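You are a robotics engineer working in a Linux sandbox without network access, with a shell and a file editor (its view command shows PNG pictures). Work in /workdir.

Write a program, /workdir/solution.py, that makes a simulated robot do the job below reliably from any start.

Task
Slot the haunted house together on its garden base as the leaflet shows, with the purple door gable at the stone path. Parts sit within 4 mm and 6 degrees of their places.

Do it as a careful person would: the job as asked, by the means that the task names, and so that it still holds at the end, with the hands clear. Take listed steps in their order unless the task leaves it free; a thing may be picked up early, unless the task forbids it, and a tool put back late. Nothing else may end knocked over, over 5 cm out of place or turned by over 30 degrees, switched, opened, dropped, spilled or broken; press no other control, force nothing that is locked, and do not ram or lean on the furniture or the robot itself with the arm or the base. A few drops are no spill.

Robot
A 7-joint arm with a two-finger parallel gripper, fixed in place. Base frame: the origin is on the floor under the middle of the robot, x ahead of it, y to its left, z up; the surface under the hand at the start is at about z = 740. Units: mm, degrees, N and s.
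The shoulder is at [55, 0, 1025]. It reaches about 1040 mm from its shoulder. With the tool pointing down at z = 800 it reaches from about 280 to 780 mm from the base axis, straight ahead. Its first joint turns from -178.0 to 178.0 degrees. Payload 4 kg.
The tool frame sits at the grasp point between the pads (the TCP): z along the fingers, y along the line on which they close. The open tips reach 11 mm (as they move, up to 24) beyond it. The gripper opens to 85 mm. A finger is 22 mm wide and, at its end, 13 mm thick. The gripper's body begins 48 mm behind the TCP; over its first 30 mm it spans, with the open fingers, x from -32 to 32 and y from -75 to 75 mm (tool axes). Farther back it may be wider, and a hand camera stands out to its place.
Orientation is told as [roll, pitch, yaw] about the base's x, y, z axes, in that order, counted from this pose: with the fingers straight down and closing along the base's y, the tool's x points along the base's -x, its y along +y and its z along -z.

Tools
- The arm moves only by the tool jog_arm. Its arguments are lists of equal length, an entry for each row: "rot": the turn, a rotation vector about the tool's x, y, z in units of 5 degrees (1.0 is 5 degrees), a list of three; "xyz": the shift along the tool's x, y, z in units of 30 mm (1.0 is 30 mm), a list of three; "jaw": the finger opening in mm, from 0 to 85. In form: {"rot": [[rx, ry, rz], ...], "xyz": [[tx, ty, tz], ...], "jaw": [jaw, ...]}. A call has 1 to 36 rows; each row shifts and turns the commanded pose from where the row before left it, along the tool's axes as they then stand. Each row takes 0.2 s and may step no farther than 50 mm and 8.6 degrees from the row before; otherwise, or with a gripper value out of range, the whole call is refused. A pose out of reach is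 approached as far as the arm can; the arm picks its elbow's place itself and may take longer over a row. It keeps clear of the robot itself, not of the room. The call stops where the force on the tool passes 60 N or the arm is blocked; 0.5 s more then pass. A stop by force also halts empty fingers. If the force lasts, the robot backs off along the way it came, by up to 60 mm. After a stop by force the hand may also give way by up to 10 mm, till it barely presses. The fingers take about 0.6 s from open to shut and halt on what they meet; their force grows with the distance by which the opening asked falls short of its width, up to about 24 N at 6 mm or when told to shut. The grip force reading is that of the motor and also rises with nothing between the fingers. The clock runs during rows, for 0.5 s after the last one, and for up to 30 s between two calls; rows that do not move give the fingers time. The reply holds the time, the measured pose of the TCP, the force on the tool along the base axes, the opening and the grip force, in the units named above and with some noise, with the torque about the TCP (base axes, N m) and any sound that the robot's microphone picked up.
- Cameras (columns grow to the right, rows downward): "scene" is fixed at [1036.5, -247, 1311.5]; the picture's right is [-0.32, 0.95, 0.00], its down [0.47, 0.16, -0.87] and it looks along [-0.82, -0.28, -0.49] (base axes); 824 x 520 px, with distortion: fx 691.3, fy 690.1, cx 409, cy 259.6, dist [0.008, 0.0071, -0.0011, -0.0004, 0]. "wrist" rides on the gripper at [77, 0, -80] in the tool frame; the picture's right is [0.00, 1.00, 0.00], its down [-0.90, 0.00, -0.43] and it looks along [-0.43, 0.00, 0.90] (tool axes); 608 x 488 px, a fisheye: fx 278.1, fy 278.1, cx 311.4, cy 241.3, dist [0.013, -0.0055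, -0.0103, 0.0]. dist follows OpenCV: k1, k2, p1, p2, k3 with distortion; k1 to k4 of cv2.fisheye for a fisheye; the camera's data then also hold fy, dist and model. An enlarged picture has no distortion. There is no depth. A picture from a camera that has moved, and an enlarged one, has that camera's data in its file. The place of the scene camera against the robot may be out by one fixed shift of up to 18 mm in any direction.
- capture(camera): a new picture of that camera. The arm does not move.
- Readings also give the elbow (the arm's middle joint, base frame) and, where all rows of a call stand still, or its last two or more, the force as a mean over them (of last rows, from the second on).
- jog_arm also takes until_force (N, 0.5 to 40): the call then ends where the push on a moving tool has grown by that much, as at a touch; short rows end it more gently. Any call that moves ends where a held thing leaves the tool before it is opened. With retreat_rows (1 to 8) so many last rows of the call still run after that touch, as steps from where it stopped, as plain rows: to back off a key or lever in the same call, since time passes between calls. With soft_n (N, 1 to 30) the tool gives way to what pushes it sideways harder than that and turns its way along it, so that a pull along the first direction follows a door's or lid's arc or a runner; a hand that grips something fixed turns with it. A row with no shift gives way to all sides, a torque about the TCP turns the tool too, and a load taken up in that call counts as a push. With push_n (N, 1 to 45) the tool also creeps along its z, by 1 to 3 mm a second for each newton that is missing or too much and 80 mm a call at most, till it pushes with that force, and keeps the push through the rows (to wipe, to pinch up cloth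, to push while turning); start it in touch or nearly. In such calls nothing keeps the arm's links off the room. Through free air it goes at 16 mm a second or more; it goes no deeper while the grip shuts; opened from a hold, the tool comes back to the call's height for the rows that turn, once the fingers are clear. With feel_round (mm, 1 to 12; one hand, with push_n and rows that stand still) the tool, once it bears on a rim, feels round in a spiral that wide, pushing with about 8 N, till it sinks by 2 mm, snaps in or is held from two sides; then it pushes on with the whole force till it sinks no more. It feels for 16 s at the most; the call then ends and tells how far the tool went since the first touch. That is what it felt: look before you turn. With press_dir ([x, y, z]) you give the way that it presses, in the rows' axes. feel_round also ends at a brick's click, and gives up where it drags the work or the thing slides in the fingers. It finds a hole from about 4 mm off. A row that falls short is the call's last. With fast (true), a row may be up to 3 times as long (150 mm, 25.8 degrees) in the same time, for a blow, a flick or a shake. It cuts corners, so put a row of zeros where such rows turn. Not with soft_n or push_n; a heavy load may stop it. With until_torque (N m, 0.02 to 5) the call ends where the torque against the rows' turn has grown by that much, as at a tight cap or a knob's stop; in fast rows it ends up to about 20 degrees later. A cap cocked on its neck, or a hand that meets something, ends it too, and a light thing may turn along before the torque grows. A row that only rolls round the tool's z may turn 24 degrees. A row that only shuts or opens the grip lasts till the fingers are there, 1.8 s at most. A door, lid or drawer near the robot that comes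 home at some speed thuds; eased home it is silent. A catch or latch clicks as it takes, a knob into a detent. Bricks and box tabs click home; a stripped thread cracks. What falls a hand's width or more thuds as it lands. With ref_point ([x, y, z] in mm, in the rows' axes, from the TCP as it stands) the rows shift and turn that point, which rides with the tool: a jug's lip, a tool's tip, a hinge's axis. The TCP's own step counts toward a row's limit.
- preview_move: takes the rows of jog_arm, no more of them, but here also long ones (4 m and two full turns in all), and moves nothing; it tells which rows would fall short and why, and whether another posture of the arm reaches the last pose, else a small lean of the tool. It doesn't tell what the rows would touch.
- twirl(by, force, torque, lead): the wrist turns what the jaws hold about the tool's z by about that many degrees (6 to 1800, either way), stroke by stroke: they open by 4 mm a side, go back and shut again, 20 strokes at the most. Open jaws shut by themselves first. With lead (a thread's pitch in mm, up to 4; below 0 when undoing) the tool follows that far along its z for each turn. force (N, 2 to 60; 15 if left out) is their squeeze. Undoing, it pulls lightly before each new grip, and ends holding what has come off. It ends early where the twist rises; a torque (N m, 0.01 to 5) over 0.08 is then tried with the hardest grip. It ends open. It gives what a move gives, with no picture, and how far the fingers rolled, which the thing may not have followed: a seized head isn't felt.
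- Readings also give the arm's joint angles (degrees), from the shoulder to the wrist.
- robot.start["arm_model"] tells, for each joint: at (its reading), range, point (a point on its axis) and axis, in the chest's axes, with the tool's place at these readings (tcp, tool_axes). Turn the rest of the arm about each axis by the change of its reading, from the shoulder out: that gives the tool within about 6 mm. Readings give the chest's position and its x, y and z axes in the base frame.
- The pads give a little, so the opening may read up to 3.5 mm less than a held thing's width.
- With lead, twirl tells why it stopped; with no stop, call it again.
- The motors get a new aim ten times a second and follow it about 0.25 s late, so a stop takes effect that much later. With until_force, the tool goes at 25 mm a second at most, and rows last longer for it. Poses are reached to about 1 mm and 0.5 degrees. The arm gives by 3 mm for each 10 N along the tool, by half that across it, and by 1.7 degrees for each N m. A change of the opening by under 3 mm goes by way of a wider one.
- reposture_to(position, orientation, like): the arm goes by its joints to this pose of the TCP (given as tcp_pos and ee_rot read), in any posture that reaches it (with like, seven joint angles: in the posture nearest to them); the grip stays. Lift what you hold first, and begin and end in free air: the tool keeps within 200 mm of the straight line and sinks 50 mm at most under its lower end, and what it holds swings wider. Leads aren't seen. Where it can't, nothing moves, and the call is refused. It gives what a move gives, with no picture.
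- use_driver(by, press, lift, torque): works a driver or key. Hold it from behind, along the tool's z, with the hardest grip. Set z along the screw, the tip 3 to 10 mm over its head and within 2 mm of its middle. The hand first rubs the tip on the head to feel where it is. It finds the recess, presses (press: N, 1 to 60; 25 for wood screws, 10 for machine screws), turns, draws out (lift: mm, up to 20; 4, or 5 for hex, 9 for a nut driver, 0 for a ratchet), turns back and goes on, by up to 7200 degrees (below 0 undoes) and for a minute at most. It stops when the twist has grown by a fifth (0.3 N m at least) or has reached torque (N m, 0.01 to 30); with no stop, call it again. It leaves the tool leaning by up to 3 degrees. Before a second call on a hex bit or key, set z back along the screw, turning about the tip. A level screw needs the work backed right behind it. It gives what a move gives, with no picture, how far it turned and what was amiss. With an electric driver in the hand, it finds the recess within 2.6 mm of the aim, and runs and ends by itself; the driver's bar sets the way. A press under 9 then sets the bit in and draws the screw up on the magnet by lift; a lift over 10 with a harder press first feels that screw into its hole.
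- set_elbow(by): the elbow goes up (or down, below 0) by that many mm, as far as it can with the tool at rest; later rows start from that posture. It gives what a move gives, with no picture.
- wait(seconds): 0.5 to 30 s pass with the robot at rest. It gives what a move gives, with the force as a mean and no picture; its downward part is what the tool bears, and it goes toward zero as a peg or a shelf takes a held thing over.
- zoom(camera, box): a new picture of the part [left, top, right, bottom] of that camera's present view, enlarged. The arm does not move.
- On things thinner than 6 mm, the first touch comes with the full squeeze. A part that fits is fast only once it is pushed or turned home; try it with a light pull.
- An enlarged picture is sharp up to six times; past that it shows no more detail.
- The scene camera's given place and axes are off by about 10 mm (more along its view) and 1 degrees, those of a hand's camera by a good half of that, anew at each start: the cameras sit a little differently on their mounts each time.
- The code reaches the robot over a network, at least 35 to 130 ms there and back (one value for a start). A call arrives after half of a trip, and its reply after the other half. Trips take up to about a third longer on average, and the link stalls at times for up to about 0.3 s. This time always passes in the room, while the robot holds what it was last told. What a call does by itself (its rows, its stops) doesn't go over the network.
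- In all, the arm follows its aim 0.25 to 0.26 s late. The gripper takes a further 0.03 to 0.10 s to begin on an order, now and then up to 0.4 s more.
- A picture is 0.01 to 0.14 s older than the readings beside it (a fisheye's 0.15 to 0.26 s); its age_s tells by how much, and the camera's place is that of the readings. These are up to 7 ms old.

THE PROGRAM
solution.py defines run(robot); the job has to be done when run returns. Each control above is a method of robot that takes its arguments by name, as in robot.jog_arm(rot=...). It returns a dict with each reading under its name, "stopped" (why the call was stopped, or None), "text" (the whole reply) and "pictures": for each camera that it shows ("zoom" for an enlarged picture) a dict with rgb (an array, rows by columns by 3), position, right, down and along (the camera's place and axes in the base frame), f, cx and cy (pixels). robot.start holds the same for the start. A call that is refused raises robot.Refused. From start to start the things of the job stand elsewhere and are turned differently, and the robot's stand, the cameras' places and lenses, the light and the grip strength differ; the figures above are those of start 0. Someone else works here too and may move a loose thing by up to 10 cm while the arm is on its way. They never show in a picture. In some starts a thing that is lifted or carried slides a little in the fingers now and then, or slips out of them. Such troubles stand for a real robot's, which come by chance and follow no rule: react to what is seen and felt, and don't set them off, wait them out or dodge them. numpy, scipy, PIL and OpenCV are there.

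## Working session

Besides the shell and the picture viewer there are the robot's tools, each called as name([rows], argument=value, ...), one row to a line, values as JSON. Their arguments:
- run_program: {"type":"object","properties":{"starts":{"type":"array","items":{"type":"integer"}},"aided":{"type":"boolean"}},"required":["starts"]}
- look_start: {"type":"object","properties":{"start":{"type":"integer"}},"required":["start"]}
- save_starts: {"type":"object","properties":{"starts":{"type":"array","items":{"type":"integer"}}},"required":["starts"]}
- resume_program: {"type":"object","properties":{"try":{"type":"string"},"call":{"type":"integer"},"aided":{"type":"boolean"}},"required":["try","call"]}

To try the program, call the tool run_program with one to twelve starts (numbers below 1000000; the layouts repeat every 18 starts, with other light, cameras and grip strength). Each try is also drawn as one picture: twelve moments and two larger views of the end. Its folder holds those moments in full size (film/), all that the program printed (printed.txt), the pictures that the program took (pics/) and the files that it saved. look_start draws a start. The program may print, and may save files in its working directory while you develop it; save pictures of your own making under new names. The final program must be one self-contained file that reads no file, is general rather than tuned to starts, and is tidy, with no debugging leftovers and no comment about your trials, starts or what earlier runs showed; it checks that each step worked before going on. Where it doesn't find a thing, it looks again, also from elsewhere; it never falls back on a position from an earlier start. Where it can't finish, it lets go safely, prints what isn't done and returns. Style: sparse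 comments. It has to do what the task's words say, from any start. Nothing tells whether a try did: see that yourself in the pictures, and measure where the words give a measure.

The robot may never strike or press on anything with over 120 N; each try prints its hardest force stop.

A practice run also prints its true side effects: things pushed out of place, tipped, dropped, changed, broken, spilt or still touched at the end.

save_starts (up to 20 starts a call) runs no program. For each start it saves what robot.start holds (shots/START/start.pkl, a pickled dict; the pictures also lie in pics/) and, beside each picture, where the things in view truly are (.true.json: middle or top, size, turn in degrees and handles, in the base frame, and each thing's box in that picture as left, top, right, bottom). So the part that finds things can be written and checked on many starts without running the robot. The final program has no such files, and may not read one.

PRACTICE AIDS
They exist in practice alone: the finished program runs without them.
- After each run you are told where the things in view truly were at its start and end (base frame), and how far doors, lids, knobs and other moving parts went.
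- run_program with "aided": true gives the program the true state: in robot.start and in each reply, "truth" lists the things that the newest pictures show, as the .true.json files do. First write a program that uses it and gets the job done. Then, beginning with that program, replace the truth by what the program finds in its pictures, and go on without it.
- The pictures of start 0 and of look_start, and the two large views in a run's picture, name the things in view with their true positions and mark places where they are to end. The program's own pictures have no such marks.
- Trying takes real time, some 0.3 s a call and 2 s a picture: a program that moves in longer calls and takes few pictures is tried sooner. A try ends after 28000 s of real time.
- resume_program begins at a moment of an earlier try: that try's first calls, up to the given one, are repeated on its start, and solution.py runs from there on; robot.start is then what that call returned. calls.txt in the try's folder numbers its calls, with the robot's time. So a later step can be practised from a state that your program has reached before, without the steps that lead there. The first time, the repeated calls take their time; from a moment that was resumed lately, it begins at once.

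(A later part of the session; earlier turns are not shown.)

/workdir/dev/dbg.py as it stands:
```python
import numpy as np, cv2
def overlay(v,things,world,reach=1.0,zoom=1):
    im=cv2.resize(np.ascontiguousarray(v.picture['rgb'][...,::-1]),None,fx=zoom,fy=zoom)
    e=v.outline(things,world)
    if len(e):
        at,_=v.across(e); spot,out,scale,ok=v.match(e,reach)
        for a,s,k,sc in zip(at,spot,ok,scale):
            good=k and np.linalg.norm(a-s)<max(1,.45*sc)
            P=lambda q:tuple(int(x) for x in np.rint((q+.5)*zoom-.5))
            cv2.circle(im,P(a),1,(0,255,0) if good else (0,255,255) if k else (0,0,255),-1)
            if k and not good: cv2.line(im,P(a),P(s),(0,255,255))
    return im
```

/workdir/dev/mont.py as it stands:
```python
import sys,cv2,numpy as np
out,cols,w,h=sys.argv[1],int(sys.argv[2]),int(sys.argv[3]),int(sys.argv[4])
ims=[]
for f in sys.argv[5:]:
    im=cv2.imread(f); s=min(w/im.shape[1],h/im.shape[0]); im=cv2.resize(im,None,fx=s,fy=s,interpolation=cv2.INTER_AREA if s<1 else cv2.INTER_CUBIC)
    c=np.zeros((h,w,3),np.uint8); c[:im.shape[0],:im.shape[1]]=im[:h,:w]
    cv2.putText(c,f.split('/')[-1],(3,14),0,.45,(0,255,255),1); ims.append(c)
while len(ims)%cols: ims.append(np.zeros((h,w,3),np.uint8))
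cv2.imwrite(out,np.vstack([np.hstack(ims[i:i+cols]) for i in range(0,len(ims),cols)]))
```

```bash
cd /workdir; sed -n 1,370p dev/job.py
```

```text
# ---------------------------------------------------------------- grasps and places

Grasp = namedtuple('Grasp', 'tool width opening way')
Place = namedtuple('Place', 'stand local depth stage')
FACES, EDGES, SCOOP = range(3)
SEATED, RACKED, LOOSE = range(3)

STEPS = ['window gable', 'door gable', 'side', 'side', 'roof', 'ghost', 'tree']
RACKS = [[('window gable', 75, 0), ('tree', 0, 0), ('side', -75, -12)],
         [('door gable', 75, 0), ('side', 0, -12), ('ghost', -75, 0)]]
HOUSE = flat(-28, 18, 0)
SEATS = {**{kind: [flat(x, y, 0)] for kind, (x, y, _) in SLOTS.items()},
         'roof': [HOUSE @ flat(0, 0, 55.9, yaw) for yaw in (0, 180)],
         'side': [HOUSE @ flat(x, 0, 0, yaw) for x in (-42, 42) for yaw in (90, -90)]}
SEAT_DEPTH = {'side': 80, 'roof': 8}
SLOT_DEPTH = 11.5
# Where the fingertips may reach to on a part's faces; the first is the usual hold.
GABLE_TIPS = [(0, 69), (0, 107), (22, 78), (-22, 78)]
TIPS = {'window gable': GABLE_TIPS, 'door gable': GABLE_TIPS, 'side': [(0, 41), (0, 57), (30, 50), (-30, 50)],
        'roof': [(0, 69)], 'ghost': [(0, 18), (0, 41)], 'tree': [(0, 37), (0, 74)]}
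# Where a plate has edges for both pads: the middle, the way across and the width.
GABLE_SPANS = [(53.5, 35.4, 0, 70.9), (-53.5, 35.4, 0, 70.9), (0, -13.5, 90, 40), (0, 83.2, 90, 79.4)]
SPANS = {'window gable': GABLE_SPANS, 'door gable': GABLE_SPANS, 'side': [(x, 35, 0, 70) for x in (0, 22, -22, 52, -52)],
         'ghost': [(0, 22, 0, 66.9), (0, 8, 90, 34), (0, 47, 90, 29.5), (0, -13.5, 90, 22)],
         'tree': [(0, 25, 90, 13.5), (0, -13.5, 90, 22)]}
SCOOP_SLOPE, SCOOP_RUN, OVERHANG, DRAG = 40, 4, 21, 35
FREE_SPOTS = {'base': [(0, 15), (30, -10), (60, -10), (85, -10), (10, -55), (-60, -55), (60, 62)],
              'rack': [(x, y) for x in (-35, 0, 35) for y in (-50, -37, 37, 50)]}


def grasps(part, way):
    """The holds of one sort: on the faces or the chimney, across the edges of a lying plate, or under its top end."""
    if way == FACES:
        width, most = 20 if part.kind == 'roof' else 4, 56 if part.fallen else 32
        return [Grasp(flat(x, 0, z + 25, yaw) @ DOWN @ pose((0, 0, 25 * (k > 0)), (0, lean, 0)) @ pose((0, 0, -25 * (k > 0))),
                      width, width + (20 if part.stage == LOOSE else 28), way)
                for k, (x, z) in enumerate(TIPS[part.kind][:None if part.stage == LOOSE else 1])
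                for yaw in range(0, 360, 90 if part.kind == 'roof' else 180) for lean in range(-most, most + 1, 4)]
    if way == EDGES:
        return [Grasp(flat(x, 0, z, face) @ UPRIGHT @ flat(0, 0, tip_of(min(width + 11, 85)) - 2, across + yaw) @ DOWN,
                      width, min(width + 11, 85), way)
                for x, z, across, width in SPANS.get(part.kind, []) for face in (0, 180) for yaw in (0, 180)]
    return [Grasp(flat(0, 0, part.corners[:, 2].max() - depth + 25, yaw) @ DOWN, 4, 22, way)
            for depth in (20, 14, 9.5) for yaw in (0, 180) if part.kind != 'roof']


def fingertips(frame, step):
    """Poses of the shut hand with its tips on the origin of a level frame."""
    return [frame @ flat(0, 0, 0, yaw) @ DOWN @ pose(turn=(0, lean, 0)) @ pose((0, 0, -tip_of(0)))
            for yaw in range(0, 360, step) for lean in (-24, -12, 0, 12, 24)]


def propped(part, T, share=1.0):
    """A lying plate's pose when it has been tipped about its foot, by this share of the way to the scoop's slope."""
    up = np.sign(T[2, 1])
    foot = np.array([0, -2 * up, part.corners[:, 2].min()])
    angle = share * (SCOOP_SLOPE - np.degrees(np.arcsin(T[2, 2])))
    return T @ pose(foot, (-up * angle, 0, 0)) @ pose(-foot)


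def scooping(part, T, grasp, share):
    """The tool's pose, at its final slope, with the end of the lying plate between the pads."""
    end, final = (0, -2 * np.sign(T[2, 1]), part.corners[:, 2].max()), propped(part, T)
    return pose(carry(propped(part, T, share), end) - carry(final, end)) @ final @ grasp.tool


def way_in(part, T, grasp):
    """Where the open hand comes down on a part at T."""
    if grasp.way != SCOOP:
        return T @ grasp.tool
    under = propped(part, T)[:3, 1] * np.sign(T[2, 1]) * (grasp.opening - grasp.width) / 2
    return pose(under + SCOOP_RUN * T[:3, 2]) @ scooping(part, T, grasp, 0)


def shortfall(part, place):
    """How far a part's lowest point is from where a place would have it, in the stand's axes."""
    foot = foot_of(part, place)
    return carry(inv(place.stand.T) @ part.T, foot) - carry(place.local, foot)


def foot_of(part, place):
    heights = carry(place.local, part.corners)[:, 2]
    return part.corners[heights < heights.min() + 1].mean(0)


class Part(Thing):
    def __init__(self, kind, local, rack=None):
        super().__init__(kind, local, rack)
        self.rack, self.slot, self.stage, self.fallen, self.misses = rack, local, RACKED, False, 0

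    def sits_in(self, place, within=3):
        there = carry(place.stand.T @ place.local, self.corners)
        return norm(there - carry(self.T, self.corners)).max() < within


# ---------------------------------------------------------------- the job

LEVEL = [15, 15, 0, 0, 0, 10]
TRACE = []  #DEBUG


class Job:
    def __init__(self, robot):
        self.robot, self.arm, self.wrist = robot, Arm(robot), Camera()
        self.whole = View(robot.start['pictures']['wrist'], self.wrist)
        self.world, self.parts, self.table = [], [], 740.0
        self.base = self.back = self.lost = None
        self.chance = np.random.default_rng(0)
        self.held = self.grasp = self.origin = self.first_hold = None

    # -- looking

    def picture(self, points=None):
        """A wrist picture: the whole view, or enlarged round these points."""
        blockers = hand_shape(self.arm.T, self.arm.now['opening'])
        if points is None:
            return View(self.robot.capture(camera='wrist')['pictures']['wrist'], self.wrist, blockers)
        size = self.whole.size
        uv = self.whole.project(points, self.arm.T @ self.arm.lens @ self.wrist.mount)
        low, high = np.clip([uv.min(0), uv.max(0)], size / 2 - 190, size / 2 + 190)
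        half = max((high - low).max() / 2 + 8, 50)
        middle = np.clip((low + high) / 2, half, size - half)
        box = [int(v) for v in (*(middle - half), *(middle + half))]
        return View(self.robot.zoom(camera='wrist', box=box)['pictures']['zoom'], self.wrist, blockers)

    def close_up(self, thing, margin=10):
        points = np.vstack([carry(t.T, t.corners) for t in family(thing, self.world)])
        return self.picture(np.vstack([points + margin * d for d in np.r_[np.eye(3)[:2], -np.eye(3)[:2]]]))

    def overlook(self, centre, out, aside, twist, lean=0, height=205):
        """Takes the hand to a viewpoint, given along and across the line from the shoulder to centre."""
        ray = flat(*centre[:2], self.table + THICK, bearing(centre[:2] - self.arm.shoulder[:2]))
        self.arm.travel(self.over(ray @ flat(out, aside, height, twist) @ DOWN @ pose(turn=(0, lean, 0)), REACH - 30))

    def place_by_colour(self, thing, views, centre, radius, cell=4.0):
        """Shifts and turns a thing over the table to where its colours match best. Returns the score."""
        hinge, rows = thing.hinge, []
        for member in family(thing, self.world):
            some = patches(member.kind)
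            if member is not thing:
                some = some[(some[:, 3] >= 0) & (some[:, 2] > 12)]
            rows.append(np.c_[carry(inv(hinge) @ member.T, some[:, :3]), some[:, 3]])
        found, score = search(views, np.vstack(rows), centre, hinge[2, 3], radius, cell)
        thing.local = found @ inv(hinge) @ thing.T
        return score

    def refine(self, thing, views, spreads):
        for spread in spreads:
            vote(views, thing, self.world, spread)
        return fit(views, thing, self.world, LEVEL, [2, 1.5, 1, 1])

    def find(self, thing, views, centre, radius):
        """Searches the views for a thing that has kept its height and tilt."""
        before = thing.T
        score, share = self.place_by_colour(thing, views, centre, radius), self.refine(thing, views, (14, 5))
        print(f'find {thing.kind} {score:.2f} {share:.2f}', vector_of(thing.T).round(1))  #DEBUG
        if score < 0.2 or share < 0.45:
            thing.local = before
        return thing.local is not before

    def seek(self, thing, radius):
        """Looks for a thing from several viewpoints round its last known place."""
        centre = thing.T[:3, 3]
        for out, aside in [(-0.4, 0), (-0.3, 0.5), (-0.3, -0.5), (-0.8, 0), (0, 0.9), (0, -0.9)]:
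            self.overlook(centre, out * radius, aside * radius, np.clip(self.arm.twist(self.arm.T), -90, 90), height=240)
            if self.find(thing, [self.picture()], centre, radius):
                return
        raise Trouble(f'the {thing.kind} was not found')

    def relocate(self, thing):
        """Measures a thing on the table again. Returns whether it was about where it was expected."""
        before = thing.T
        share = self.refine(thing, [self.close_up(thing)], (5,))
        print(f'  relocate {thing.kind} {share:.2f}', vector_of(inv(before) @ thing.T).round(2))  #DEBUG
        if share > 0.5:
            return True
        thing.local = before
        if not self.find(thing, [self.picture()], before[:2, 3], 140):
            self.seek(thing, 180)
            return False
        change = vector_of(inv(before) @ thing.T)
        return norm(change[:3]) < 6 and norm(change[3:]) < 4

    def calibrate(self):
        """Looks at the base from five viewpoints, to measure it and the camera's place on the hand together."""
        arm, base = self.arm, self.base
        centre, wide, close, tools = base.T[:3, 3], [], [], []
        stations = [(-110, 110, 100), (-85, 80, 0, 0, 180), (-40, 0, 0, 22), (-85, -80, 0, 0, 180), (-110, -110, -100)]
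        for station in stations[::1 if arm.twist(arm.T) > 0 else -1]:
            self.overlook(centre, *station)
            wide.append(self.picture())
            if not close:
                self.place_by_colour(base, wide, centre, 200)
            close.append(self.close_up(base, 20))
            tools.append(arm.T)
        arm.align(tools, [v.given for v in close])
        self.place_by_colour(base, wide, centre, 200)
        lawn = carry(base.T, [row[:3] for row in patches('base') if row[3] == COLOUR['green']])
        self.wrist.cast = np.median([tint(v.sample(v.project(lawn))) for v in wide], (0, 1)) - TINTS[COLOUR['green'], 0]
        share = fit(close, base, self.world, [20, 20, 15, 0, 0, 10], [16, 12, 8, 4, 2, 1, 1], with_mount=True)
        print('calib', round(share, 2), vector_of(base.T).round(2), vector_of(self.wrist.mount).round(2), arm.offset.round(2), self.wrist.cast.round(2))  #DEBUG
        if share > 0.72:
            return wide
        self.wrist.mount, self.wrist.cast = np.eye(4), 0
        base.local = flat(*base.T[:2, 3], centre[2], bearing(base.T[:, 0]))
        return None

    def survey(self):
        """Finds the base, both racks with their parts, and the roof."""
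        arm, scene = self.arm, View(self.robot.start['pictures']['scene'], Camera())
        base = self.base = Thing('base', flat(0, 0, self.table + THICK))
        self.world.append(base)
        self.place_by_colour(base, [scene], arm.shoulder, 850, 8)
        arm.straighten()
        views = self.calibrate()
        for radius in (200, 500, 500):
            if not views:
                centre, views = base.T[:3, 3], []
                for aside in (-0.5, 0, 0.5):
                    self.overlook(centre, -150, aside * radius, 0, height=280)
                    views.append(self.picture())
                self.place_by_colour(base, views, centre, radius)
                views = self.calibrate()
        if not views:
            raise Trouble('the garden base was not found')
        self.table, centre = base.T[2, 3] - THICK, base.T[:3, 3]
        racks = [Thing('rack', pose(centre)) for _ in RACKS]
        groups = [[rack] + [Part(kind, flat(0, y, z), rack) for kind, y, z in load] for rack, load in zip(racks, RACKS)]
        for group in groups + [[Part('roof', flat(*centre[:2], self.table))]]:
            self.world += group
            if not self.find(group[0], views, centre, 450):
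                self.seek(group[0], 450)
        self.parts = [thing for thing in self.world if isinstance(thing, Part)]
        # The racks flank the base and the leaflet stands behind it.
        self.back = flat(*centre[:2], self.table, bearing(racks[0].T[:3, 3] - racks[1].T[:3, 3]))
        if carry(inv(self.back), arm.shoulder)[1] > 0:
            self.back = self.back @ flat(0, 0, 0, 180)

    def circle(self, centre, width):
        """Takes the hand to one viewpoint after another round a spot."""
        near = max(-190, 400 - norm(centre[:2] - self.arm.shoulder[:2]))
        for out, aside, lean in ((100, width, 10), (0, 0, 30), (100, -width, 10), (170, 0, 0)):
            yield self.overlook(centre, near + out, aside, 0, lean)

    def sightings(self, part, views, centre, radius):
        """The poses at which these views may show a part, the likeliest first."""
        guesses = hunt(views, part.kind, [t for t in self.world if isinstance(t, Part)], self.relief(), centre, radius)
        guesses += [(guesses[0][0], place.stand.T @ place.local) for place in self.places(part)]
        fits = []
        for score, part.local in guesses:
            share = fit(views, part, self.world + [part], [8, 8, 8, 12, 12, 12], [6, 4, 3, 2, 1.5, 1])
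            fits += [(share + score, part.local)] * int(share > 0.3)
            TRACE.append((share, score, part.local))  #DEBUG
        print(f'hunt {part.kind}', ' '.join(f'{a:.2f}+{b:.2f}' for a, b, _ in TRACE[-len(guesses):]))  #DEBUG
        return [T for _, T in sorted(fits, key=lambda f: -f[0])]

    def locate(self, part):
        """Finds a part that was dropped or is not as it was left, and notes how it stands or lies."""
        centre = np.r_[part.hinge[:2, 3], self.table - 2]
        for radius in (150, 240, 400):
            views = [self.picture() for _ in self.circle(centre, 0.9 * radius)]
            for stand in self.world:
                before = stand.local
                if not isinstance(stand, Part) and self.refine(stand, views, (14, 5)) < 0.5:
                    stand.local = before
            for part.local in self.sightings(part, views, centre, radius)[:2]:
                self.world.append(part)
                if self.inspect(part):
                    self.lost = None
                    return
                self.world.remove(part)
        raise Stuck(f'the {part.kind} was not found again')

    def inspect(self, part):
        """Measures a loose part closely from all sides. Returns whether it is really there."""
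        views = [self.close_up(part, 15) for _ in self.circle(part.hinge[:3, 3], 120)]
        for slack in (6, 3):
            share = fit(views, part, self.world, [slack] * 3 + [2 * slack] * 3, [slack / 1.5, 2, 1, 1])
        print(f'inspect {part.kind} {share:.2f}', vector_of(part.hinge)[:3].round(1), part.T[:3, 1:3].T.round(2).tolist())  #DEBUG
        hook(self, part)  #DEBUG
        if share < 0.55:
            return False
        part.stage, part.fallen = LOOSE, True
        for place in self.places(part):
            if part.sits_in(place):
                part.parent, part.local, part.stage = place.stand, place.local, place.stage
                break
        return True

    # -- planning

    def relief(self, *skip):
        return Relief([thing for thing in self.world if thing not in skip], self.base.T[:3, 3], self.table)

    def room_for(self, T, opening, relief):
        """Whether the hand can come down to T."""
        return all(relief.gaps(carry(lifted(T, height), hand_points(opening))).min() > 0 for height in (2, 25, 50, 80))

    def strain(self, T):
        """A cost that grows with the tool's tilt, towards the limits of the arm, and towards the leaflet."""
        stretch, twist, tilt = self.arm.stretch(T), abs(self.arm.twist(T)), tilt_of(T)
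        _, behind, height = carry(inv(self.back) @ T, (0, 0, -self.arm.hand))
        return (1.5 * max(stretch - REACH + 25, 0) + 10 * max(stretch - REACH, 0) + 50 * (stretch > REACH)
                + 2 * max(330 - stretch, 0) + 0.05 * twist + 2 * max(twist - 140, 0) + 100 * max(twist - 170, 0)
                + 10 * max(self.arm.bend(T) - 110, 0) + 0.5 * tilt + 3 * max(tilt - 50, 0)
                + (tilt > 25) * max(behind - 80 - 0.4 * height, 0))

    def takes(self, part, T, way, relief):
        """The grasps of one sort that suit a part at T, with their costs."""
        if way == SCOOP and (abs(T[2, 0]) > 0.14 or not -0.05 < T[2, 2] < 0.6):
            return
        for k, grasp in enumerate(grasps(part, way)):
            take = way_in(part, T, grasp)
            if tilt_of(take) > 60 or part.stage == LOOSE and self.arm.stretch(take) > REACH:
                continue
            later = [scooping(part, T, grasp, share) for share in (0.3, 1) if way == SCOOP]
            if all(self.room_for(P, grasp.opening, relief) for P in [take] + later):
                cost = self.strain(lifted(take, 20)) + self.chance.uniform(0, 25 * part.misses)
                if way == SCOOP:
                    cost += 0.1 * norm(carry(inv(self.back) @ take, (0, 0, -100))[:2])
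                yield cost + k * (0.05 if way == FACES else 1) * (part.stage == LOOSE), grasp

    def places(self, part):
        """The slots in which a part can stand: its seats that are still free, and its place in the rack."""
        taken = [p.local[:3, 3] for p in self.parts if p.kind == part.kind and p.stage == SEATED and p is not part]
        flips = [flat(0, 0, 0, yaw) for yaw in ((0, 180) if part.fallen else (0,))]
        return ([Place(self.base, seat @ flip, SEAT_DEPTH.get(part.kind, SLOT_DEPTH), SEATED)
                 for seat in SEATS[part.kind] for flip in flips if all(norm(seat[:3, 3] - p) > 20 for p in taken)]
                + [Place(part.rack, part.slot @ flip, SLOT_DEPTH, RACKED) for flip in flips if part.rack])

    def ledges(self, part, relief):
        """Places where a plate can lie with its top end over an edge and a finger can get under it, with their costs."""
        lying = pose((0, OVERHANG, 2), (-90, 0, 0)) @ flat(0, 0, -part.corners[:, 2].max(), 180 * (part.T[2, 1] < 0)) @ flat(0, 0, 0, 180)
        foot = part.corners[part.corners[:, 2] < part.corners[:, 2].min() + 1]
        for stand in [thing for thing in self.world if thing.kind in FREE_SPOTS]:
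            for side in range(4):
                along, out = stand.corners.max(0)[[side % 2, 1 - side % 2]]
                for x in np.linspace(25 - along, along - 25, int(along / 15)):
                    for yaw in (-25, 0, 25):
                        place = Place(stand, flat(0, 0, 0, 90 * side) @ flat(x, out, 0, yaw) @ lying, 0, LOOSE)
                        there = stand.T @ place.local
                        if relief.gaps(carry(there, foot)).max() < 5 and relief.gaps(carry(there, 1.04 * part.skin)).min() > -1:
                            costs = [cost for cost, _ in self.takes(part, there, SCOOP, relief)]
                            if costs:
                                yield min(costs), place

    def arch(self, a, b, part, hold, opening, relief):
        """How far above the line from a to b the hand and its load have to pass."""
        points = np.vstack([hand_points(opening), carry(hold, part.skin[::3])])
        return 12 - min(relief.gaps(carry(T, points)).min() for T in self.arm.path(a, b, 10, eased=False))

    def moves(self, part):
        """The grasps and places by which a part can be brought on, the easiest first."""
        relief, options = self.relief(part), []
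        takes = [take for way in (FACES, SCOOP) for take in self.takes(part, part.T, way, relief)]
        for place in self.places(part):
            for cost, grasp in takes if place.stage < part.stage else []:
                give = place.stand.T @ place.local @ grasp.tool
                if tilt_of(give) < 58 and self.room_for(give, grasp.opening, relief):
                    cost += self.strain(raised(give, place.depth + 12)) + 40 * place.stage
                    if part.kind == 'roof':
                        cost += 2 * tilt_of(give) + 25 * abs(grasp.tool[0, 1])
                    options.append((cost, grasp, place))
        takes = list(self.takes(part, part.T, EDGES, relief)) if part.stage == LOOSE else []
        for later, place in sorted(self.ledges(part, relief), key=lambda ledge: ledge[0])[:60] if takes else []:
            for cost, grasp in takes:
                take, give = part.T @ grasp.tool, place.stand.T @ place.local @ grasp.tool
                if tilt_of(give) < 5 and self.arm.stretch(give) < REACH and self.room_for(give, grasp.opening, relief):
                    height = self.arch(take, give, part, inv(grasp.tool), grasp.opening, relief)
                    options.append((cost + later + self.strain(give) + 60 + 0.5 * height + 0.1 * norm(give[:3, 3] - take[:3, 3]), grasp, place))
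```

```bash
cd /workdir; sed -n 370,720p dev/job.py
```

```text
                    options.append((cost + later + self.strain(give) + 60 + 0.5 * height + 0.1 * norm(give[:3, 3] - take[:3, 3]), grasp, place))
        return sorted(options, key=lambda option: option[0])

    def drags(self, part):
        """Poses of the shut fingers on a loose part and shifts that take it towards open ground, with their costs."""
        relief, skin = self.relief(part), carry(part.T, part.skin)
        middle, downhill, tools = skin.mean(0), part.T[:3, 1] * np.sign(part.T[2, 1]), []
        for point in [middle] + [(middle + end) / 2 for end in skin[[*skin.argmin(0), *skin.argmax(0)]]]:
            spot = skin[(skin[:, 2] - 3 * norm((skin - point)[:, :2])).argmax()]
            for T in fingertips(pose(spot), 30):
                if self.arm.stretch(T) < REACH and self.room_for(T, 0, relief):
                    tools.append((0.3 * self.strain(raised(T, 20)) + 0.5 * norm((spot - middle)[:2]), T))
        tools.sort(key=lambda tool: tool[0])
        around = np.array([carry(flat(0, 0, 0, yaw), (r, 0, 0)) for yaw in range(0, 360, 5) for r in range(20, 90, 10)])
        for heading in range(0, 360, 15):
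            shift = carry(flat(0, 0, 0, heading), (DRAG, 0, 0))
            bumps = np.mean([relief.gaps(skin + share * shift) < -3 for share in (0.3, 0.6, 1)])
            crowd = (middle[2] - skin[:, 2].min() - relief.gaps(middle + shift + around)).clip(0, 40).mean()
            stretch = self.arm.stretch(pose(middle + shift) @ DOWN)
            cost = (1000 * bumps + 10 * crowd - 1.5 * downhill @ shift + max(stretch - REACH + 30, 340 - stretch, 0)
                    + 0.1 * norm(middle + shift - self.base.T[:3, 3]) + self.chance.uniform(0, 10 * part.misses))
            for effort, T in tools if bumps < 0.03 else []:
                if self.arm.stretch(pose(shift) @ T) < REACH and self.room_for(pose(shift) @ T, 0, relief):
                    yield cost + effort, T, shift
                    break

    def plan(self, kind):
        """The part of this kind to handle next, with how to hold it and where to put it, if there is a way."""
        waiting = [p for p in self.parts if p.kind == kind and p.stage != SEATED]
        waiting, options = [p for p in waiting if p.stage == max(q.stage for q in waiting)], []
        for part in waiting:
            for cost, grasp, place in self.moves(part)[:15]:
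                take, give = way_in(part, part.T, grasp), place.stand.T @ place.local @ grasp.tool
                if not part.fallen or self.arm.can_pass([self.over(take), self.arm.drawn_in(take, REACH), self.over(take),
                                                         self.over(give), self.arm.drawn_in(give, REACH)]):
                    options.append((cost, part, grasp, place))
                    print(f'plan {kind} cost {cost:.0f} stage {part.stage}>{place.stage} on {place.stand.kind} way {grasp.way} {grasp.width} at', grasp.tool[::2, 3].round(), 'tilt', round(tilt_of(take)), round(tilt_of(give)), 'stretch', round(self.arm.stretch(take)), round(self.arm.stretch(give)), 'twist', round(self.arm.twist(take)), round(self.arm.twist(give)))  #DEBUG
                    break
        return min(options, key=lambda o: o[0])[1:] if options else (waiting[0], None, None)

    def over(self, T, limit=REACH - 8):
        """T, or the pose above it at which the hand and its load clear everything on the way there."""
        top = max([self.table + THICK + 122] + [carry(t.T, t.corners)[:, 2].max() for t in self.world if t is not self.held])
        points = np.array([(x, 0, z) for x, z in ((-11, 30), (11, 30), (95, -70))], float)
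        if self.held:
            points = np.vstack([points, carry(self.held.local, self.held.corners)])
        hang = max(-(points @ P[2, :3]).min() for P in self.arm.path(self.arm.aim, T, 200, eased=False))
        return self.arm.drawn_in(raised(T, max(0, top + hang + 14 - T[2, 3])), limit)

    # -- handling

    def approach(self, stand, local, rise):
        """Comes down to rise above a tool pose that is given on a stand. False if the stand has been moved."""
        arm = self.arm
        arm.travel(self.over(lifted(stand.T @ local, rise)))
        if isinstance(stand, Part) and stand.stage == LOOSE:
            return True
        if not self.relocate(stand):
            return False
        goal = arm.drawn_in(lifted(stand.T @ local, rise), REACH)
        if arm.aim[2, 3] - goal[2, 3] < 8:
            return True
        if arm.creep(goal, 5):
            arm.move(raised(arm.aim, 15), 8)
        return self.relocate(stand)

    def draw_near(self, stand, T):
        """If the tool pose T on a stand is out of reach, slides the stand closer under the fingertips."""
        arm = self.arm
        if arm.stretch(T) <= REACH or stand.kind not in FREE_SPOTS:
            return False
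        shift = arm.drawn_in(T, REACH - 6)[:3, 3] - T[:3, 3]
        spots = [spot for x, y in FREE_SPOTS[stand.kind] for spot in fingertips(flat(x, y, 0), 90)]
        spots.sort(key=lambda s: self.strain(raised(stand.T @ s, 30)) + 0.3 * norm(s[:2, 3]))
        relief = self.relief(stand)
        spot = next((s for s in spots if self.room_for(stand.T @ s, 20, relief)), None)
        if spot is None or arm.stretch(stand.T @ spot) > REACH:
            raise Trouble(f'the {stand.kind} is out of reach')
        print('slide', stand.kind, shift.round(1), vector_of(spot @ inv(DOWN)).round())  #DEBUG
        arm.jaw = 0
        if self.approach(stand, spot, 70):
            if arm.creep(raised(stand.T @ spot, -5), 3, 4) and arm.T[2, 3] < (stand.T @ spot)[2, 3] + 6:
                goal = pose(shift * (1 + 3 / norm(shift))) @ arm.aim
                arm.jog([arm.aim] * 4 + arm.path(arm.aim, goal, max(2, norm(shift) / 30), eased=False), push_n=6)
                stand.local = pose(shift) @ stand.local
            arm.move(raised(arm.aim, 15), 8)
            arm.travel(self.over(arm.aim))
            self.relocate(stand)
        return True

    def headroom(self, part, T):
        """How far the tool has to rise from T for the fingertips to be well clear of a part."""
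        return carry(inv(upward(T)) @ part.T, part.corners)[:, 2].max() + 36

    def reach_for(self, kind):
        """Plans a move and brings the open hand over the part."""
        for _ in range(10):
            part, grasp, place = self.plan(kind)
            if not grasp:
                return part, None, None
            stand, take = part.parent or part, way_in(part, part.T, grasp)
            if (self.draw_near(place.stand, raised(place.stand.T @ place.local @ grasp.tool, place.depth + 12))
                    or self.draw_near(stand, raised(take, 20))):
                continue
            self.arm.jaw = grasp.opening
            if self.approach(stand, inv(stand.T) @ take, self.headroom(part, take)):
                return part, grasp, place
        raise Trouble(f'the {kind} could not be approached')

    def drag(self, part):
        """Slides a part that the hand has no room to take, under the fingertips."""
        arm, options = self.arm, list(self.drags(part)) if part.stage == LOOSE and part.misses < 8 else []
        if not options:
            raise Stuck(f'there is no room for the hand at the {part.kind}')
        _, T, shift = min(options, key=lambda option: option[0])
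        print('drag', part.kind, len(options), round(_), shift.round(), vector_of(inv(part.hinge) @ T @ pose((0, 0, 25)) @ inv(DOWN)).round())  #DEBUG
        part.misses, arm.jaw = part.misses + 1, 0
        arm.travel(self.over(lifted(T, 40)))
        if not arm.creep(lifted(T, 25), 4):
            arm.creep(lifted(T, -8), 1.5, 2)
        print('  touch', (arm.T - T)[:3, 3].round(1))  #DEBUG
        self.lose(part)
        if arm.T[2, 3] < T[2, 3] + 20:
            arm.jog([arm.aim] * 3 + arm.path(arm.aim, pose(shift) @ arm.aim, 2.5, eased=False), push_n=3)
            print('  dragged', (arm.T - T)[:3, 3].round(1), arm.now['contact_force'])  #DEBUG
            part.local = pose(shift) @ part.local
        arm.move(lifted(arm.aim, 25), 8)

    def pick(self, part, grasp):
        """Takes a part with the open hand that is over it, and lifts it a little."""
        arm, goal = self.arm, way_in(part, part.T, grasp)
        above = lifted(goal, 0 if grasp.way == FACES else 7)
        blocked = arm.creep(above, 6)
        if not blocked:
            arm.settle(above, within=0.8, tries=5)
            if grasp.way != FACES and arm.creep(lifted(arm.aim, -9), 2, 1):
                blocked = (inv(goal) @ arm.T)[2, 3] < -2.5
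                arm.aim = lifted(arm.aim, max(tip_of(grasp.width) - tip_of(grasp.opening) - 1, 0))
        print('  at grip', blocked, vector_of(inv(goal) @ arm.T).round(2), arm.now['contact_force'])  #DEBUG
        if not blocked and grasp.way == SCOOP:
            arm.follow([pose(-(SCOOP_RUN + 2) * part.T[:3, 2]) @ raised(goal, (arm.T - goal)[2, 3] + 0.5)])
            arm.grip(0)
            print('  pinch', arm.now['opening'], arm.now['gripper_force'], arm.now['contact_force'])  #DEBUG
            hook(self, part)  #DEBUG
            shift = pose(arm.aim[:3, 3] - scooping(part, part.T, grasp, 0.1)[:3, 3])
            arm.jog([shift @ scooping(part, part.T, grasp, share) for share in np.r_[0.15:1.05:12j]])
            part.local = arm.aim @ inv(grasp.tool)
        if blocked or abs(arm.grip(0) - grasp.width) > 0.1 * grasp.width + 1.5:
            part.misses += 1
            self.lose(part)
            raise Trouble(f'the grip missed the {part.kind}')
        print('  grip', arm.now['opening'], arm.now['gripper_force'], arm.now['contact_force'])  #DEBUG
        self.held, self.grasp = part, grasp
        self.origin = Place(part.parent, part.local, SLOT_DEPTH, part.stage)
        part.put(part.T, arm)
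        self.square_in_pads()
        self.first_hold = part.local
        self.measure_hold(moved=grasp.way == SCOOP)
        self.first_hold = part.local
        arm.creep(lifted(arm.aim, 17), 8, 4)
        self.measure_hold()
        if self.origin.stand and norm(carry(part.local @ inv(self.first_hold), (0, 0, 0))) > 8:
            raise Trouble(f'the {part.kind} slid in the fingers')

    def square_in_pads(self):
        """Puts the held part in the nearest pose that the flat pads allow."""
        hold = self.held.local
        k = np.argmax(abs(hold[1, :3]))
        square = np.cross(hold[:3, k] * np.sign(hold[1, k]), (0, 1, 0))
        centre = carry(hold, self.grasp.tool[:3, 3])
        self.held.local = pose(centre * (1, 0, 1), np.degrees(square)) @ pose(-centre) @ hold

    def check_grip(self):
        if abs(self.arm.now['opening'] - self.grasp.width) > 0.15 * self.grasp.width + 1.5:
            raise Trouble(f'the {self.held.kind} slipped')

    def measure_hold(self, moved=True):
        """Measures where the part is in the fingers, allowing for a slide since it was gripped."""
        self.check_grip()
        arm, part, before = self.arm, self.held, self.held.T
        seen = carry(before, part.corners[(carry(part.local, part.corners)[:, 0] > 5) | (self.grasp.way == EDGES)])
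        view, holds = self.picture(np.vstack([seen, seen - (0, 0, 15)])), [part.local]
        if self.grasp.way == EDGES:
            hinge, slack, reaches = arm.T @ pose((0, 0, tip_of(self.grasp.width))), [2, 0.5, 1, 2, 4, 3], [4, 2, 1, 0.7]
        else:
            hinge, reaches = upward(arm.T), [1.8, 1, 0.6, 0.5]
            slack = [3] * 6 if part.kind == 'roof' else [0.3, 0.3, 3, 0.3, 0.3, 0.3] if moved else [1, 0.3, 0.2, 0.3, 0.3, 0.3]
            if moved:
                bite = 25 - carry(self.first_hold, part.corners)[:, 2].min()
                holds = [inv(arm.T) @ lifted(arm.T, -slide) @ self.first_hold for slide in np.arange(-8, bite, 4)]
        fits = []
        for part.local in holds:
            share = fit([view], part, self.world, slack, reaches, hinge)
            fits.append((share - 0.004 * norm(carry(part.T, part.middle) - carry(before, part.middle)), part.local))
        share, part.local = max(fits, key=lambda f: f[0])
        print(f'  hold {share:.2f}', np.round([f[0] for f in fits], 2), vector_of(inv(hinge) @ part.T @ inv(before) @ hinge).round(2))  #DEBUG
        hook(self, part)  #DEBUG

    def insert(self, place):
        """Lowers the held part into a place until it is both felt and seen to be at the bottom."""
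        arm, part, stand = self.arm, self.held, place.stand
        nudges, near = [0, 0, 0.8, -0.8, 1.5, -1.5, 0, 0], False
        for _ in range(14):
            self.check_grip()
            near = self.relocate(stand) if near else self.approach(stand, place.local @ inv(part.local), place.depth + 12)
            if not near:
                continue
            self.measure_hold()
            goal = stand.T @ place.local @ pose((0, nudges.pop(0), 0)) @ inv(part.local)
            entry = raised(goal, place.depth + 3)
            if arm.stretch(entry) > REACH + 4:
                raise Trouble(f'the place of the {part.kind} is out of reach')
            if not arm.creep(entry, 4):
                arm.settle(entry, carry(part.local, foot_of(part, place)))
            print('  entry', shortfall(part, place).round(2), turn_of(inv(stand.T @ place.local) @ part.T).round(2))  #DEBUG
            bottom = raised(arm.aim, goal[2, 3] - arm.T[2, 3])
            touched = place.depth > 30 and arm.creep(raised(bottom, 12), 4, 3) or arm.creep(raised(bottom, -7), 4, 1.5)
            print('  down', touched, shortfall(part, place).round(2), arm.now['contact_force'])  #DEBUG
            if touched:
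                near = self.relocate(stand)
                self.measure_hold()
                miss = shortfall(part, place)
                print('  seated', near, miss.round(2))  #DEBUG
                if near and norm(miss[:2]) < 3 and -7 < miss[2] < 5.5:
                    return
            arm.move(raised(arm.aim, place.depth + 10 - shortfall(part, place)[2]), 8)
            if not nudges:
                break
        raise Trouble(f'the {part.kind} would not go in')

    def release(self):
        arm, part = self.arm, self.held
        part.put(part.T, None)
        self.held = None
        arm.grip(min(self.grasp.opening, arm.now['opening'] + 20))
        arm.move(arm.drawn_in(lifted(arm.aim, max(self.headroom(part, arm.aim) + 4, 10)), REACH), 15)

    def leave_in(self, place):
        """Lets go of the part and checks that it stays."""
        arm, part = self.arm, self.held
        self.release()
        part.parent, part.local, part.stage = place.stand, place.local, place.stage
        across = part.T[:3, 1] * np.sign(part.T[:3, 1] @ (arm.shoulder - part.T[:3, 3]))
        upright = flat(*part.hinge[:3, 3], bearing(arm.aim[:, 1]) + 90) @ DOWN
        arm.travel(self.over(pose(60 * across) @ (upright if tilt_of(arm.aim) > 33 else arm.aim)))
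        self.relocate(place.stand)
        share = fit([self.close_up(part)], part, self.world, [1, 1, 1, 1.5, 1.5, 1], [3, 1.5, 1, 1])
        print(f'  check {share:.2f}', vector_of(inv(place.local) @ part.local).round(2))  #DEBUG
        if share > 0.45 and part.sits_in(place):
            part.local = place.local
        else:
            self.lose(part)

    def lay(self, place):
        """Carries a plate that is held by its edges low over the table, and lays it down."""
        arm, part = self.arm, self.held
        goal = place.stand.T @ place.local @ inv(part.local)
        height = self.arch(arm.aim, goal, part, part.local, self.grasp.opening, self.relief(part))
        corners = [arm.aim, raised(arm.aim, height), raised(goal, height)]
        arm.follow([arm.drawn_in(T, REACH) for a, b in zip(corners, corners[1:]) for T in arm.path(a, b, 25)])
        arm.creep(raised(goal, 8), 4)
        arm.creep(raised(goal, -5), 2, 1.5)
        print('  laid', height, shortfall(part, place).round(2), arm.now['opening'])  #DEBUG
        self.release()
        if not self.inspect(part):
            self.lose(part)

    def lose(self, part):
        part.put(part.T, None)
        self.world.remove(part)
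        self.lost, self.held, part.stage = part, None, LOOSE

    def empty_hand(self):
        """Puts a part that is still held back where it came from, and takes the open hand up."""
        arm, part = self.arm, self.held
        if part and self.origin.stand and arm.now['opening'] > 2:
            try:
                if norm(shortfall(part, self.origin)) > 4:
                    self.insert(self.origin)
                return self.leave_in(self.origin)
            except Trouble as trouble:
                print(f'Setting the {part.kind} down:', trouble)
        if self.held and arm.now['opening'] > 2:
            back = (self.origin.stand.T if self.origin.stand else np.eye(4)) @ self.origin.local @ inv(self.first_hold)
            arm.travel(self.over(back))
            arm.creep(arm.drawn_in(raised(back, -3), REACH), 4, 3)
            self.release()
            self.lose(part)
        elif self.held:
            self.lose(part)
        if arm.jaw == 0:
            arm.grip(min(arm.now['opening'] + 20, 85))
        arm.travel(self.over(arm.aim))

    def undone(self):
        seated = [part.kind for part in self.parts if part.stage == SEATED]
        return [kind for i, kind in enumerate(STEPS) if STEPS[:i + 1].count(kind) > seated.count(kind)]

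    def advance(self):
        """Does the next thing: a part that has gone astray is found and brought back first."""
        if self.held or self.lost:
            self.empty_hand()
        if self.lost:
            return self.locate(self.lost)
        part, grasp, place = self.reach_for(self.undone()[0])
        if not grasp:
            return self.drag(part)
        self.pick(part, grasp)
        if grasp.way == EDGES:
            return self.lay(place)
        self.insert(place)
        self.leave_in(place)

    def assemble(self):
        setbacks = 0
        for _ in range(90):
            if not self.undone() or setbacks > 24:
                return
            try:
                self.advance()
            except Stuck:
                raise
            except Trouble as trouble:
                print('Setback:', trouble)
                setbacks += 1

    def withdraw(self):
        """Sets down what is held, and takes the hand clear."""
        for _ in range(3):
            try:
                self.empty_hand()
                return self.overlook(self.base.T[:3, 3], -150, 0, 0, height=260)
            except Trouble as trouble:
                print('Setback:', trouble)


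def run(robot):
    job = Job(robot)
    try:
        job.survey()
        job.assemble()
    except Trouble as trouble:
        print('Stopped:', trouble)
    job.withdraw()
    print('Not in place: ' + ', '.join(job.undone()) if job.undone() else 'The house is together.')
```

```bash
cd /workdir; cat dev/h2.py dev/h1.py dev/off.py; ls runs; ls runs/019*111* | head -20
```

```text
"""h2.py run n: second hunt in the inspect close-ups ending at n"""
import sys; sys.path.insert(0,'/workdir/dev')
from h1 import *
a=sys.argv[1:]; ims=[]
for run,n in zip(a[::2],a[1::2]):
    L=logof(run); n=int(n); ns=[k for k in range(n,n-9,-1) if L[k]['pic']][:4][::-1]
    j=jobof(L[ns[-1]]); p=j.lost; views=[viewof(L[k],j) for k in ns]; j.world.remove(p)
    tr=[t for n in ns for t in L[n]['truth'] if t['name']==NAME.get(p.kind,p.kind)][0]
    c=np.r_[p.hinge[:2,3],j.table-2]; t=time.time(); TRACE.clear(); Ts=j.sightings(p,views,c,50)
    def err(T): p.local=T; return norm(p.hinge[:3,3]-j.arm.offset-tr['centre'])+0.5*abs(np.degrees(np.arccos(p.T[2,2]))-tr['tilt'])
    print(run,n,p.kind,round(norm(c[:2]-tr['centre'][:2])),f't {time.time()-t:.1f}',' | '.join(f'{a:.2f}+{b:.2f} {err(T):.0f}' for a,b,T in TRACE[:8]))
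    p.local=Ts[0] if Ts else TRACE[0][2]
    for v in views: f=f'/tmp/h{len(ims)}.png'; cv2.imwrite(f,overlay(v,[p],j.world+[p],1.5)); ims.append(f)
os.system(f'python3 /workdir/dev/mont.py /workdir/dev/m.png 4 360 360 '+' '.join(ims))
"""h1.py run.. | run n : hunt offline"""
import sys,time; sys.path.insert(0,'/workdir/dev')
from off import *
import off
off.print=lambda *a:None
for k in 'SHARP GAIN MISS FLOOR TOP SMEAR RIMW'.split():
    if k in os.environ: setattr(off,k,float(os.environ[k]))
NAME=dict(tree='bare tree',side='house side',roof='house roof')
RES=[]
def case(L,ns):
    j=jobof(L[ns[-1]]); views=[viewof(L[n],j) for n in ns]; p=j.lost
    k=jobof(L[ns[-1]+1])
    for a,b in zip(j.world,k.world):
        if not isinstance(a,Part): a.local=b.local
    tr=[t for n in ns for t in L[n]['truth'] if t['name']==NAME.get(p.kind,p.kind)]
    others=[q.hinge[:3,3] for q in j.world if q.kind==p.kind]
    tr=max(tr,key=lambda t:min([norm(o-t['centre']) for o in others]+[999])) if tr else None
    return j,views,p,tr
def test(run,L,ns,radius=150,show=False):
    j,views,p,tr=case(L,ns)
    if tr is None: return print(run,ns[0],'not in view')
    c=np.r_[p.hinge[:2,3],j.table-2]; away=norm(c[:2]-tr['centre'][:2])
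    t=time.time(); TRACE.clear(); Ts=j.sightings(p,views,c,radius)
    def err(T): p.local=T; return norm(p.hinge[:3,3]-j.arm.offset-tr['centre'])+0.5*abs(np.degrees(np.arccos(p.T[2,2]))-tr['tilt'])
    e=[err(T) for T in Ts[:2]]; ok=bool(e) and e[0]<7; RES.append(ok)
    if not ok or show or os.environ.get('ALL'): print(run,ns[0],p.kind,'away',round(away),'tilt',tr['tilt'],'z',tr['centre'][2],f't {time.time()-t:.1f}','OK' if ok else 'BAD',np.round(e),' | '.join(f'{a:.2f}+{b:.2f} {err(T):.0f}' for a,b,T in TRACE[:8]))
    if show and Ts:
        p.local=Ts[0]; ims=[]
        for k,v in enumerate(views): f=f'/tmp/h{k}.png'; cv2.imwrite(f,overlay(v,[p],j.world+[p],1.5)); ims.append(f)
        os.system(f'python3 /workdir/dev/mont.py /workdir/dev/m.png 2 608 490 '+' '.join(ims))
def sets(run,L):
    out=[]; last=None
    for line in open(rundir(run)+'/dbg.txt'):
        if 'Setback' in line or 'dragged' in line or 'laid' in line or 'check' in line: last=None
        if 'hunt' in line and last is None:
            n=last=int(line[1:].split()[0]); ns=[]
            while len(ns)<4:
                if L[n]['name']=='capture': ns.insert(0,n)
                n-=1
            out.append(ns)
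    return out
if __name__=='__main__':
    if len(sys.argv)>2 and sys.argv[2].isdigit():
        L=logof(sys.argv[1]); test(sys.argv[1],L,[s for s in sets(sys.argv[1],L) if s[-1]>=int(sys.argv[2])][0],show=True)
    else:
        for run in sys.argv[1:]:
            L=logof(run)
            for ns in sets(run,L):
                if os.environ.get('K') and jobof(L[ns[-1]]).lost.kind not in os.environ['K']: continue
                test(run,L,ns)
        print(sum(RES),len(RES))
import sys, json, pickle, glob, types, os
import numpy as np
V=os.environ.get('V',''); src=''.join(open(f'/workdir/dev/{f}.py').read()+'\n' for f in ('vision'+V,'arm','job'))+open('/workdir/dev/tail.py').read().replace('OPTIONS','dict(loud=1)')
exec(src)
from dbg import overlay
print=_print
def rundir(run): return run if '/' in str(run) else sorted(glob.glob(f'/workdir/runs/{run}*'),key=len)[0]
def logof(run):
    d=rundir(run); L=pickle.load(open(d+'/log.pkl','rb'))
    L={e['n']:e for e in L}
    for f in glob.glob(d+'/jpg*.pkl'):
        for n,j in pickle.load(open(f,'rb')): L[n]['jpg']=j
    return L
def jobof(e):
    j=_unpack(pickle.loads(e['state']),types.SimpleNamespace(start=e['last'])); j.arm.can_pass=lambda p:True
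    return j
def viewof(e,j=None):
    j=j or jobof(e); st=pickle.loads(e['state'])
    pic=dict(list(e['pic'].values())[0]); pic['rgb']=cv2.imdecode(e['jpg'][0],1)[...,::-1].copy()
    return View(pic,j.wrist,hand_shape(st['T'],st['opening']))
002_start1
003_start1
004_start7
005_start7
006_start7
007_start7
008_start7
009_start7
010_start16
011_start0
011_start10
011_start15
011_start9
012_start1
012_start11
012_start12
012_start13
012_start14
012_start2
012_start3
012_start4
012_start5
012_start6
012_start8
012_start9
013_start7
014_start13
014_start7
015_start0
015_start10
015_start12
015_start15
015_start16
015_start17
015_start2
015_start4
016_start1
016_start11
016_start13
016_start3
016_start5
016_start6
016_start7
016_start8
017_start1
017_start11
017_start13
017_start3
017_start5
017_start6
017_start7
017_start8
018_start13
019_start109
019_start111
019_start113
019_start114
019_start115
019_start116
019_start119
019_start121
calls.txt
dbg.txt
film
film.png
jpg0.pkl
jpg1.pkl
log.pkl
pics
printed.txt
solution.py
```

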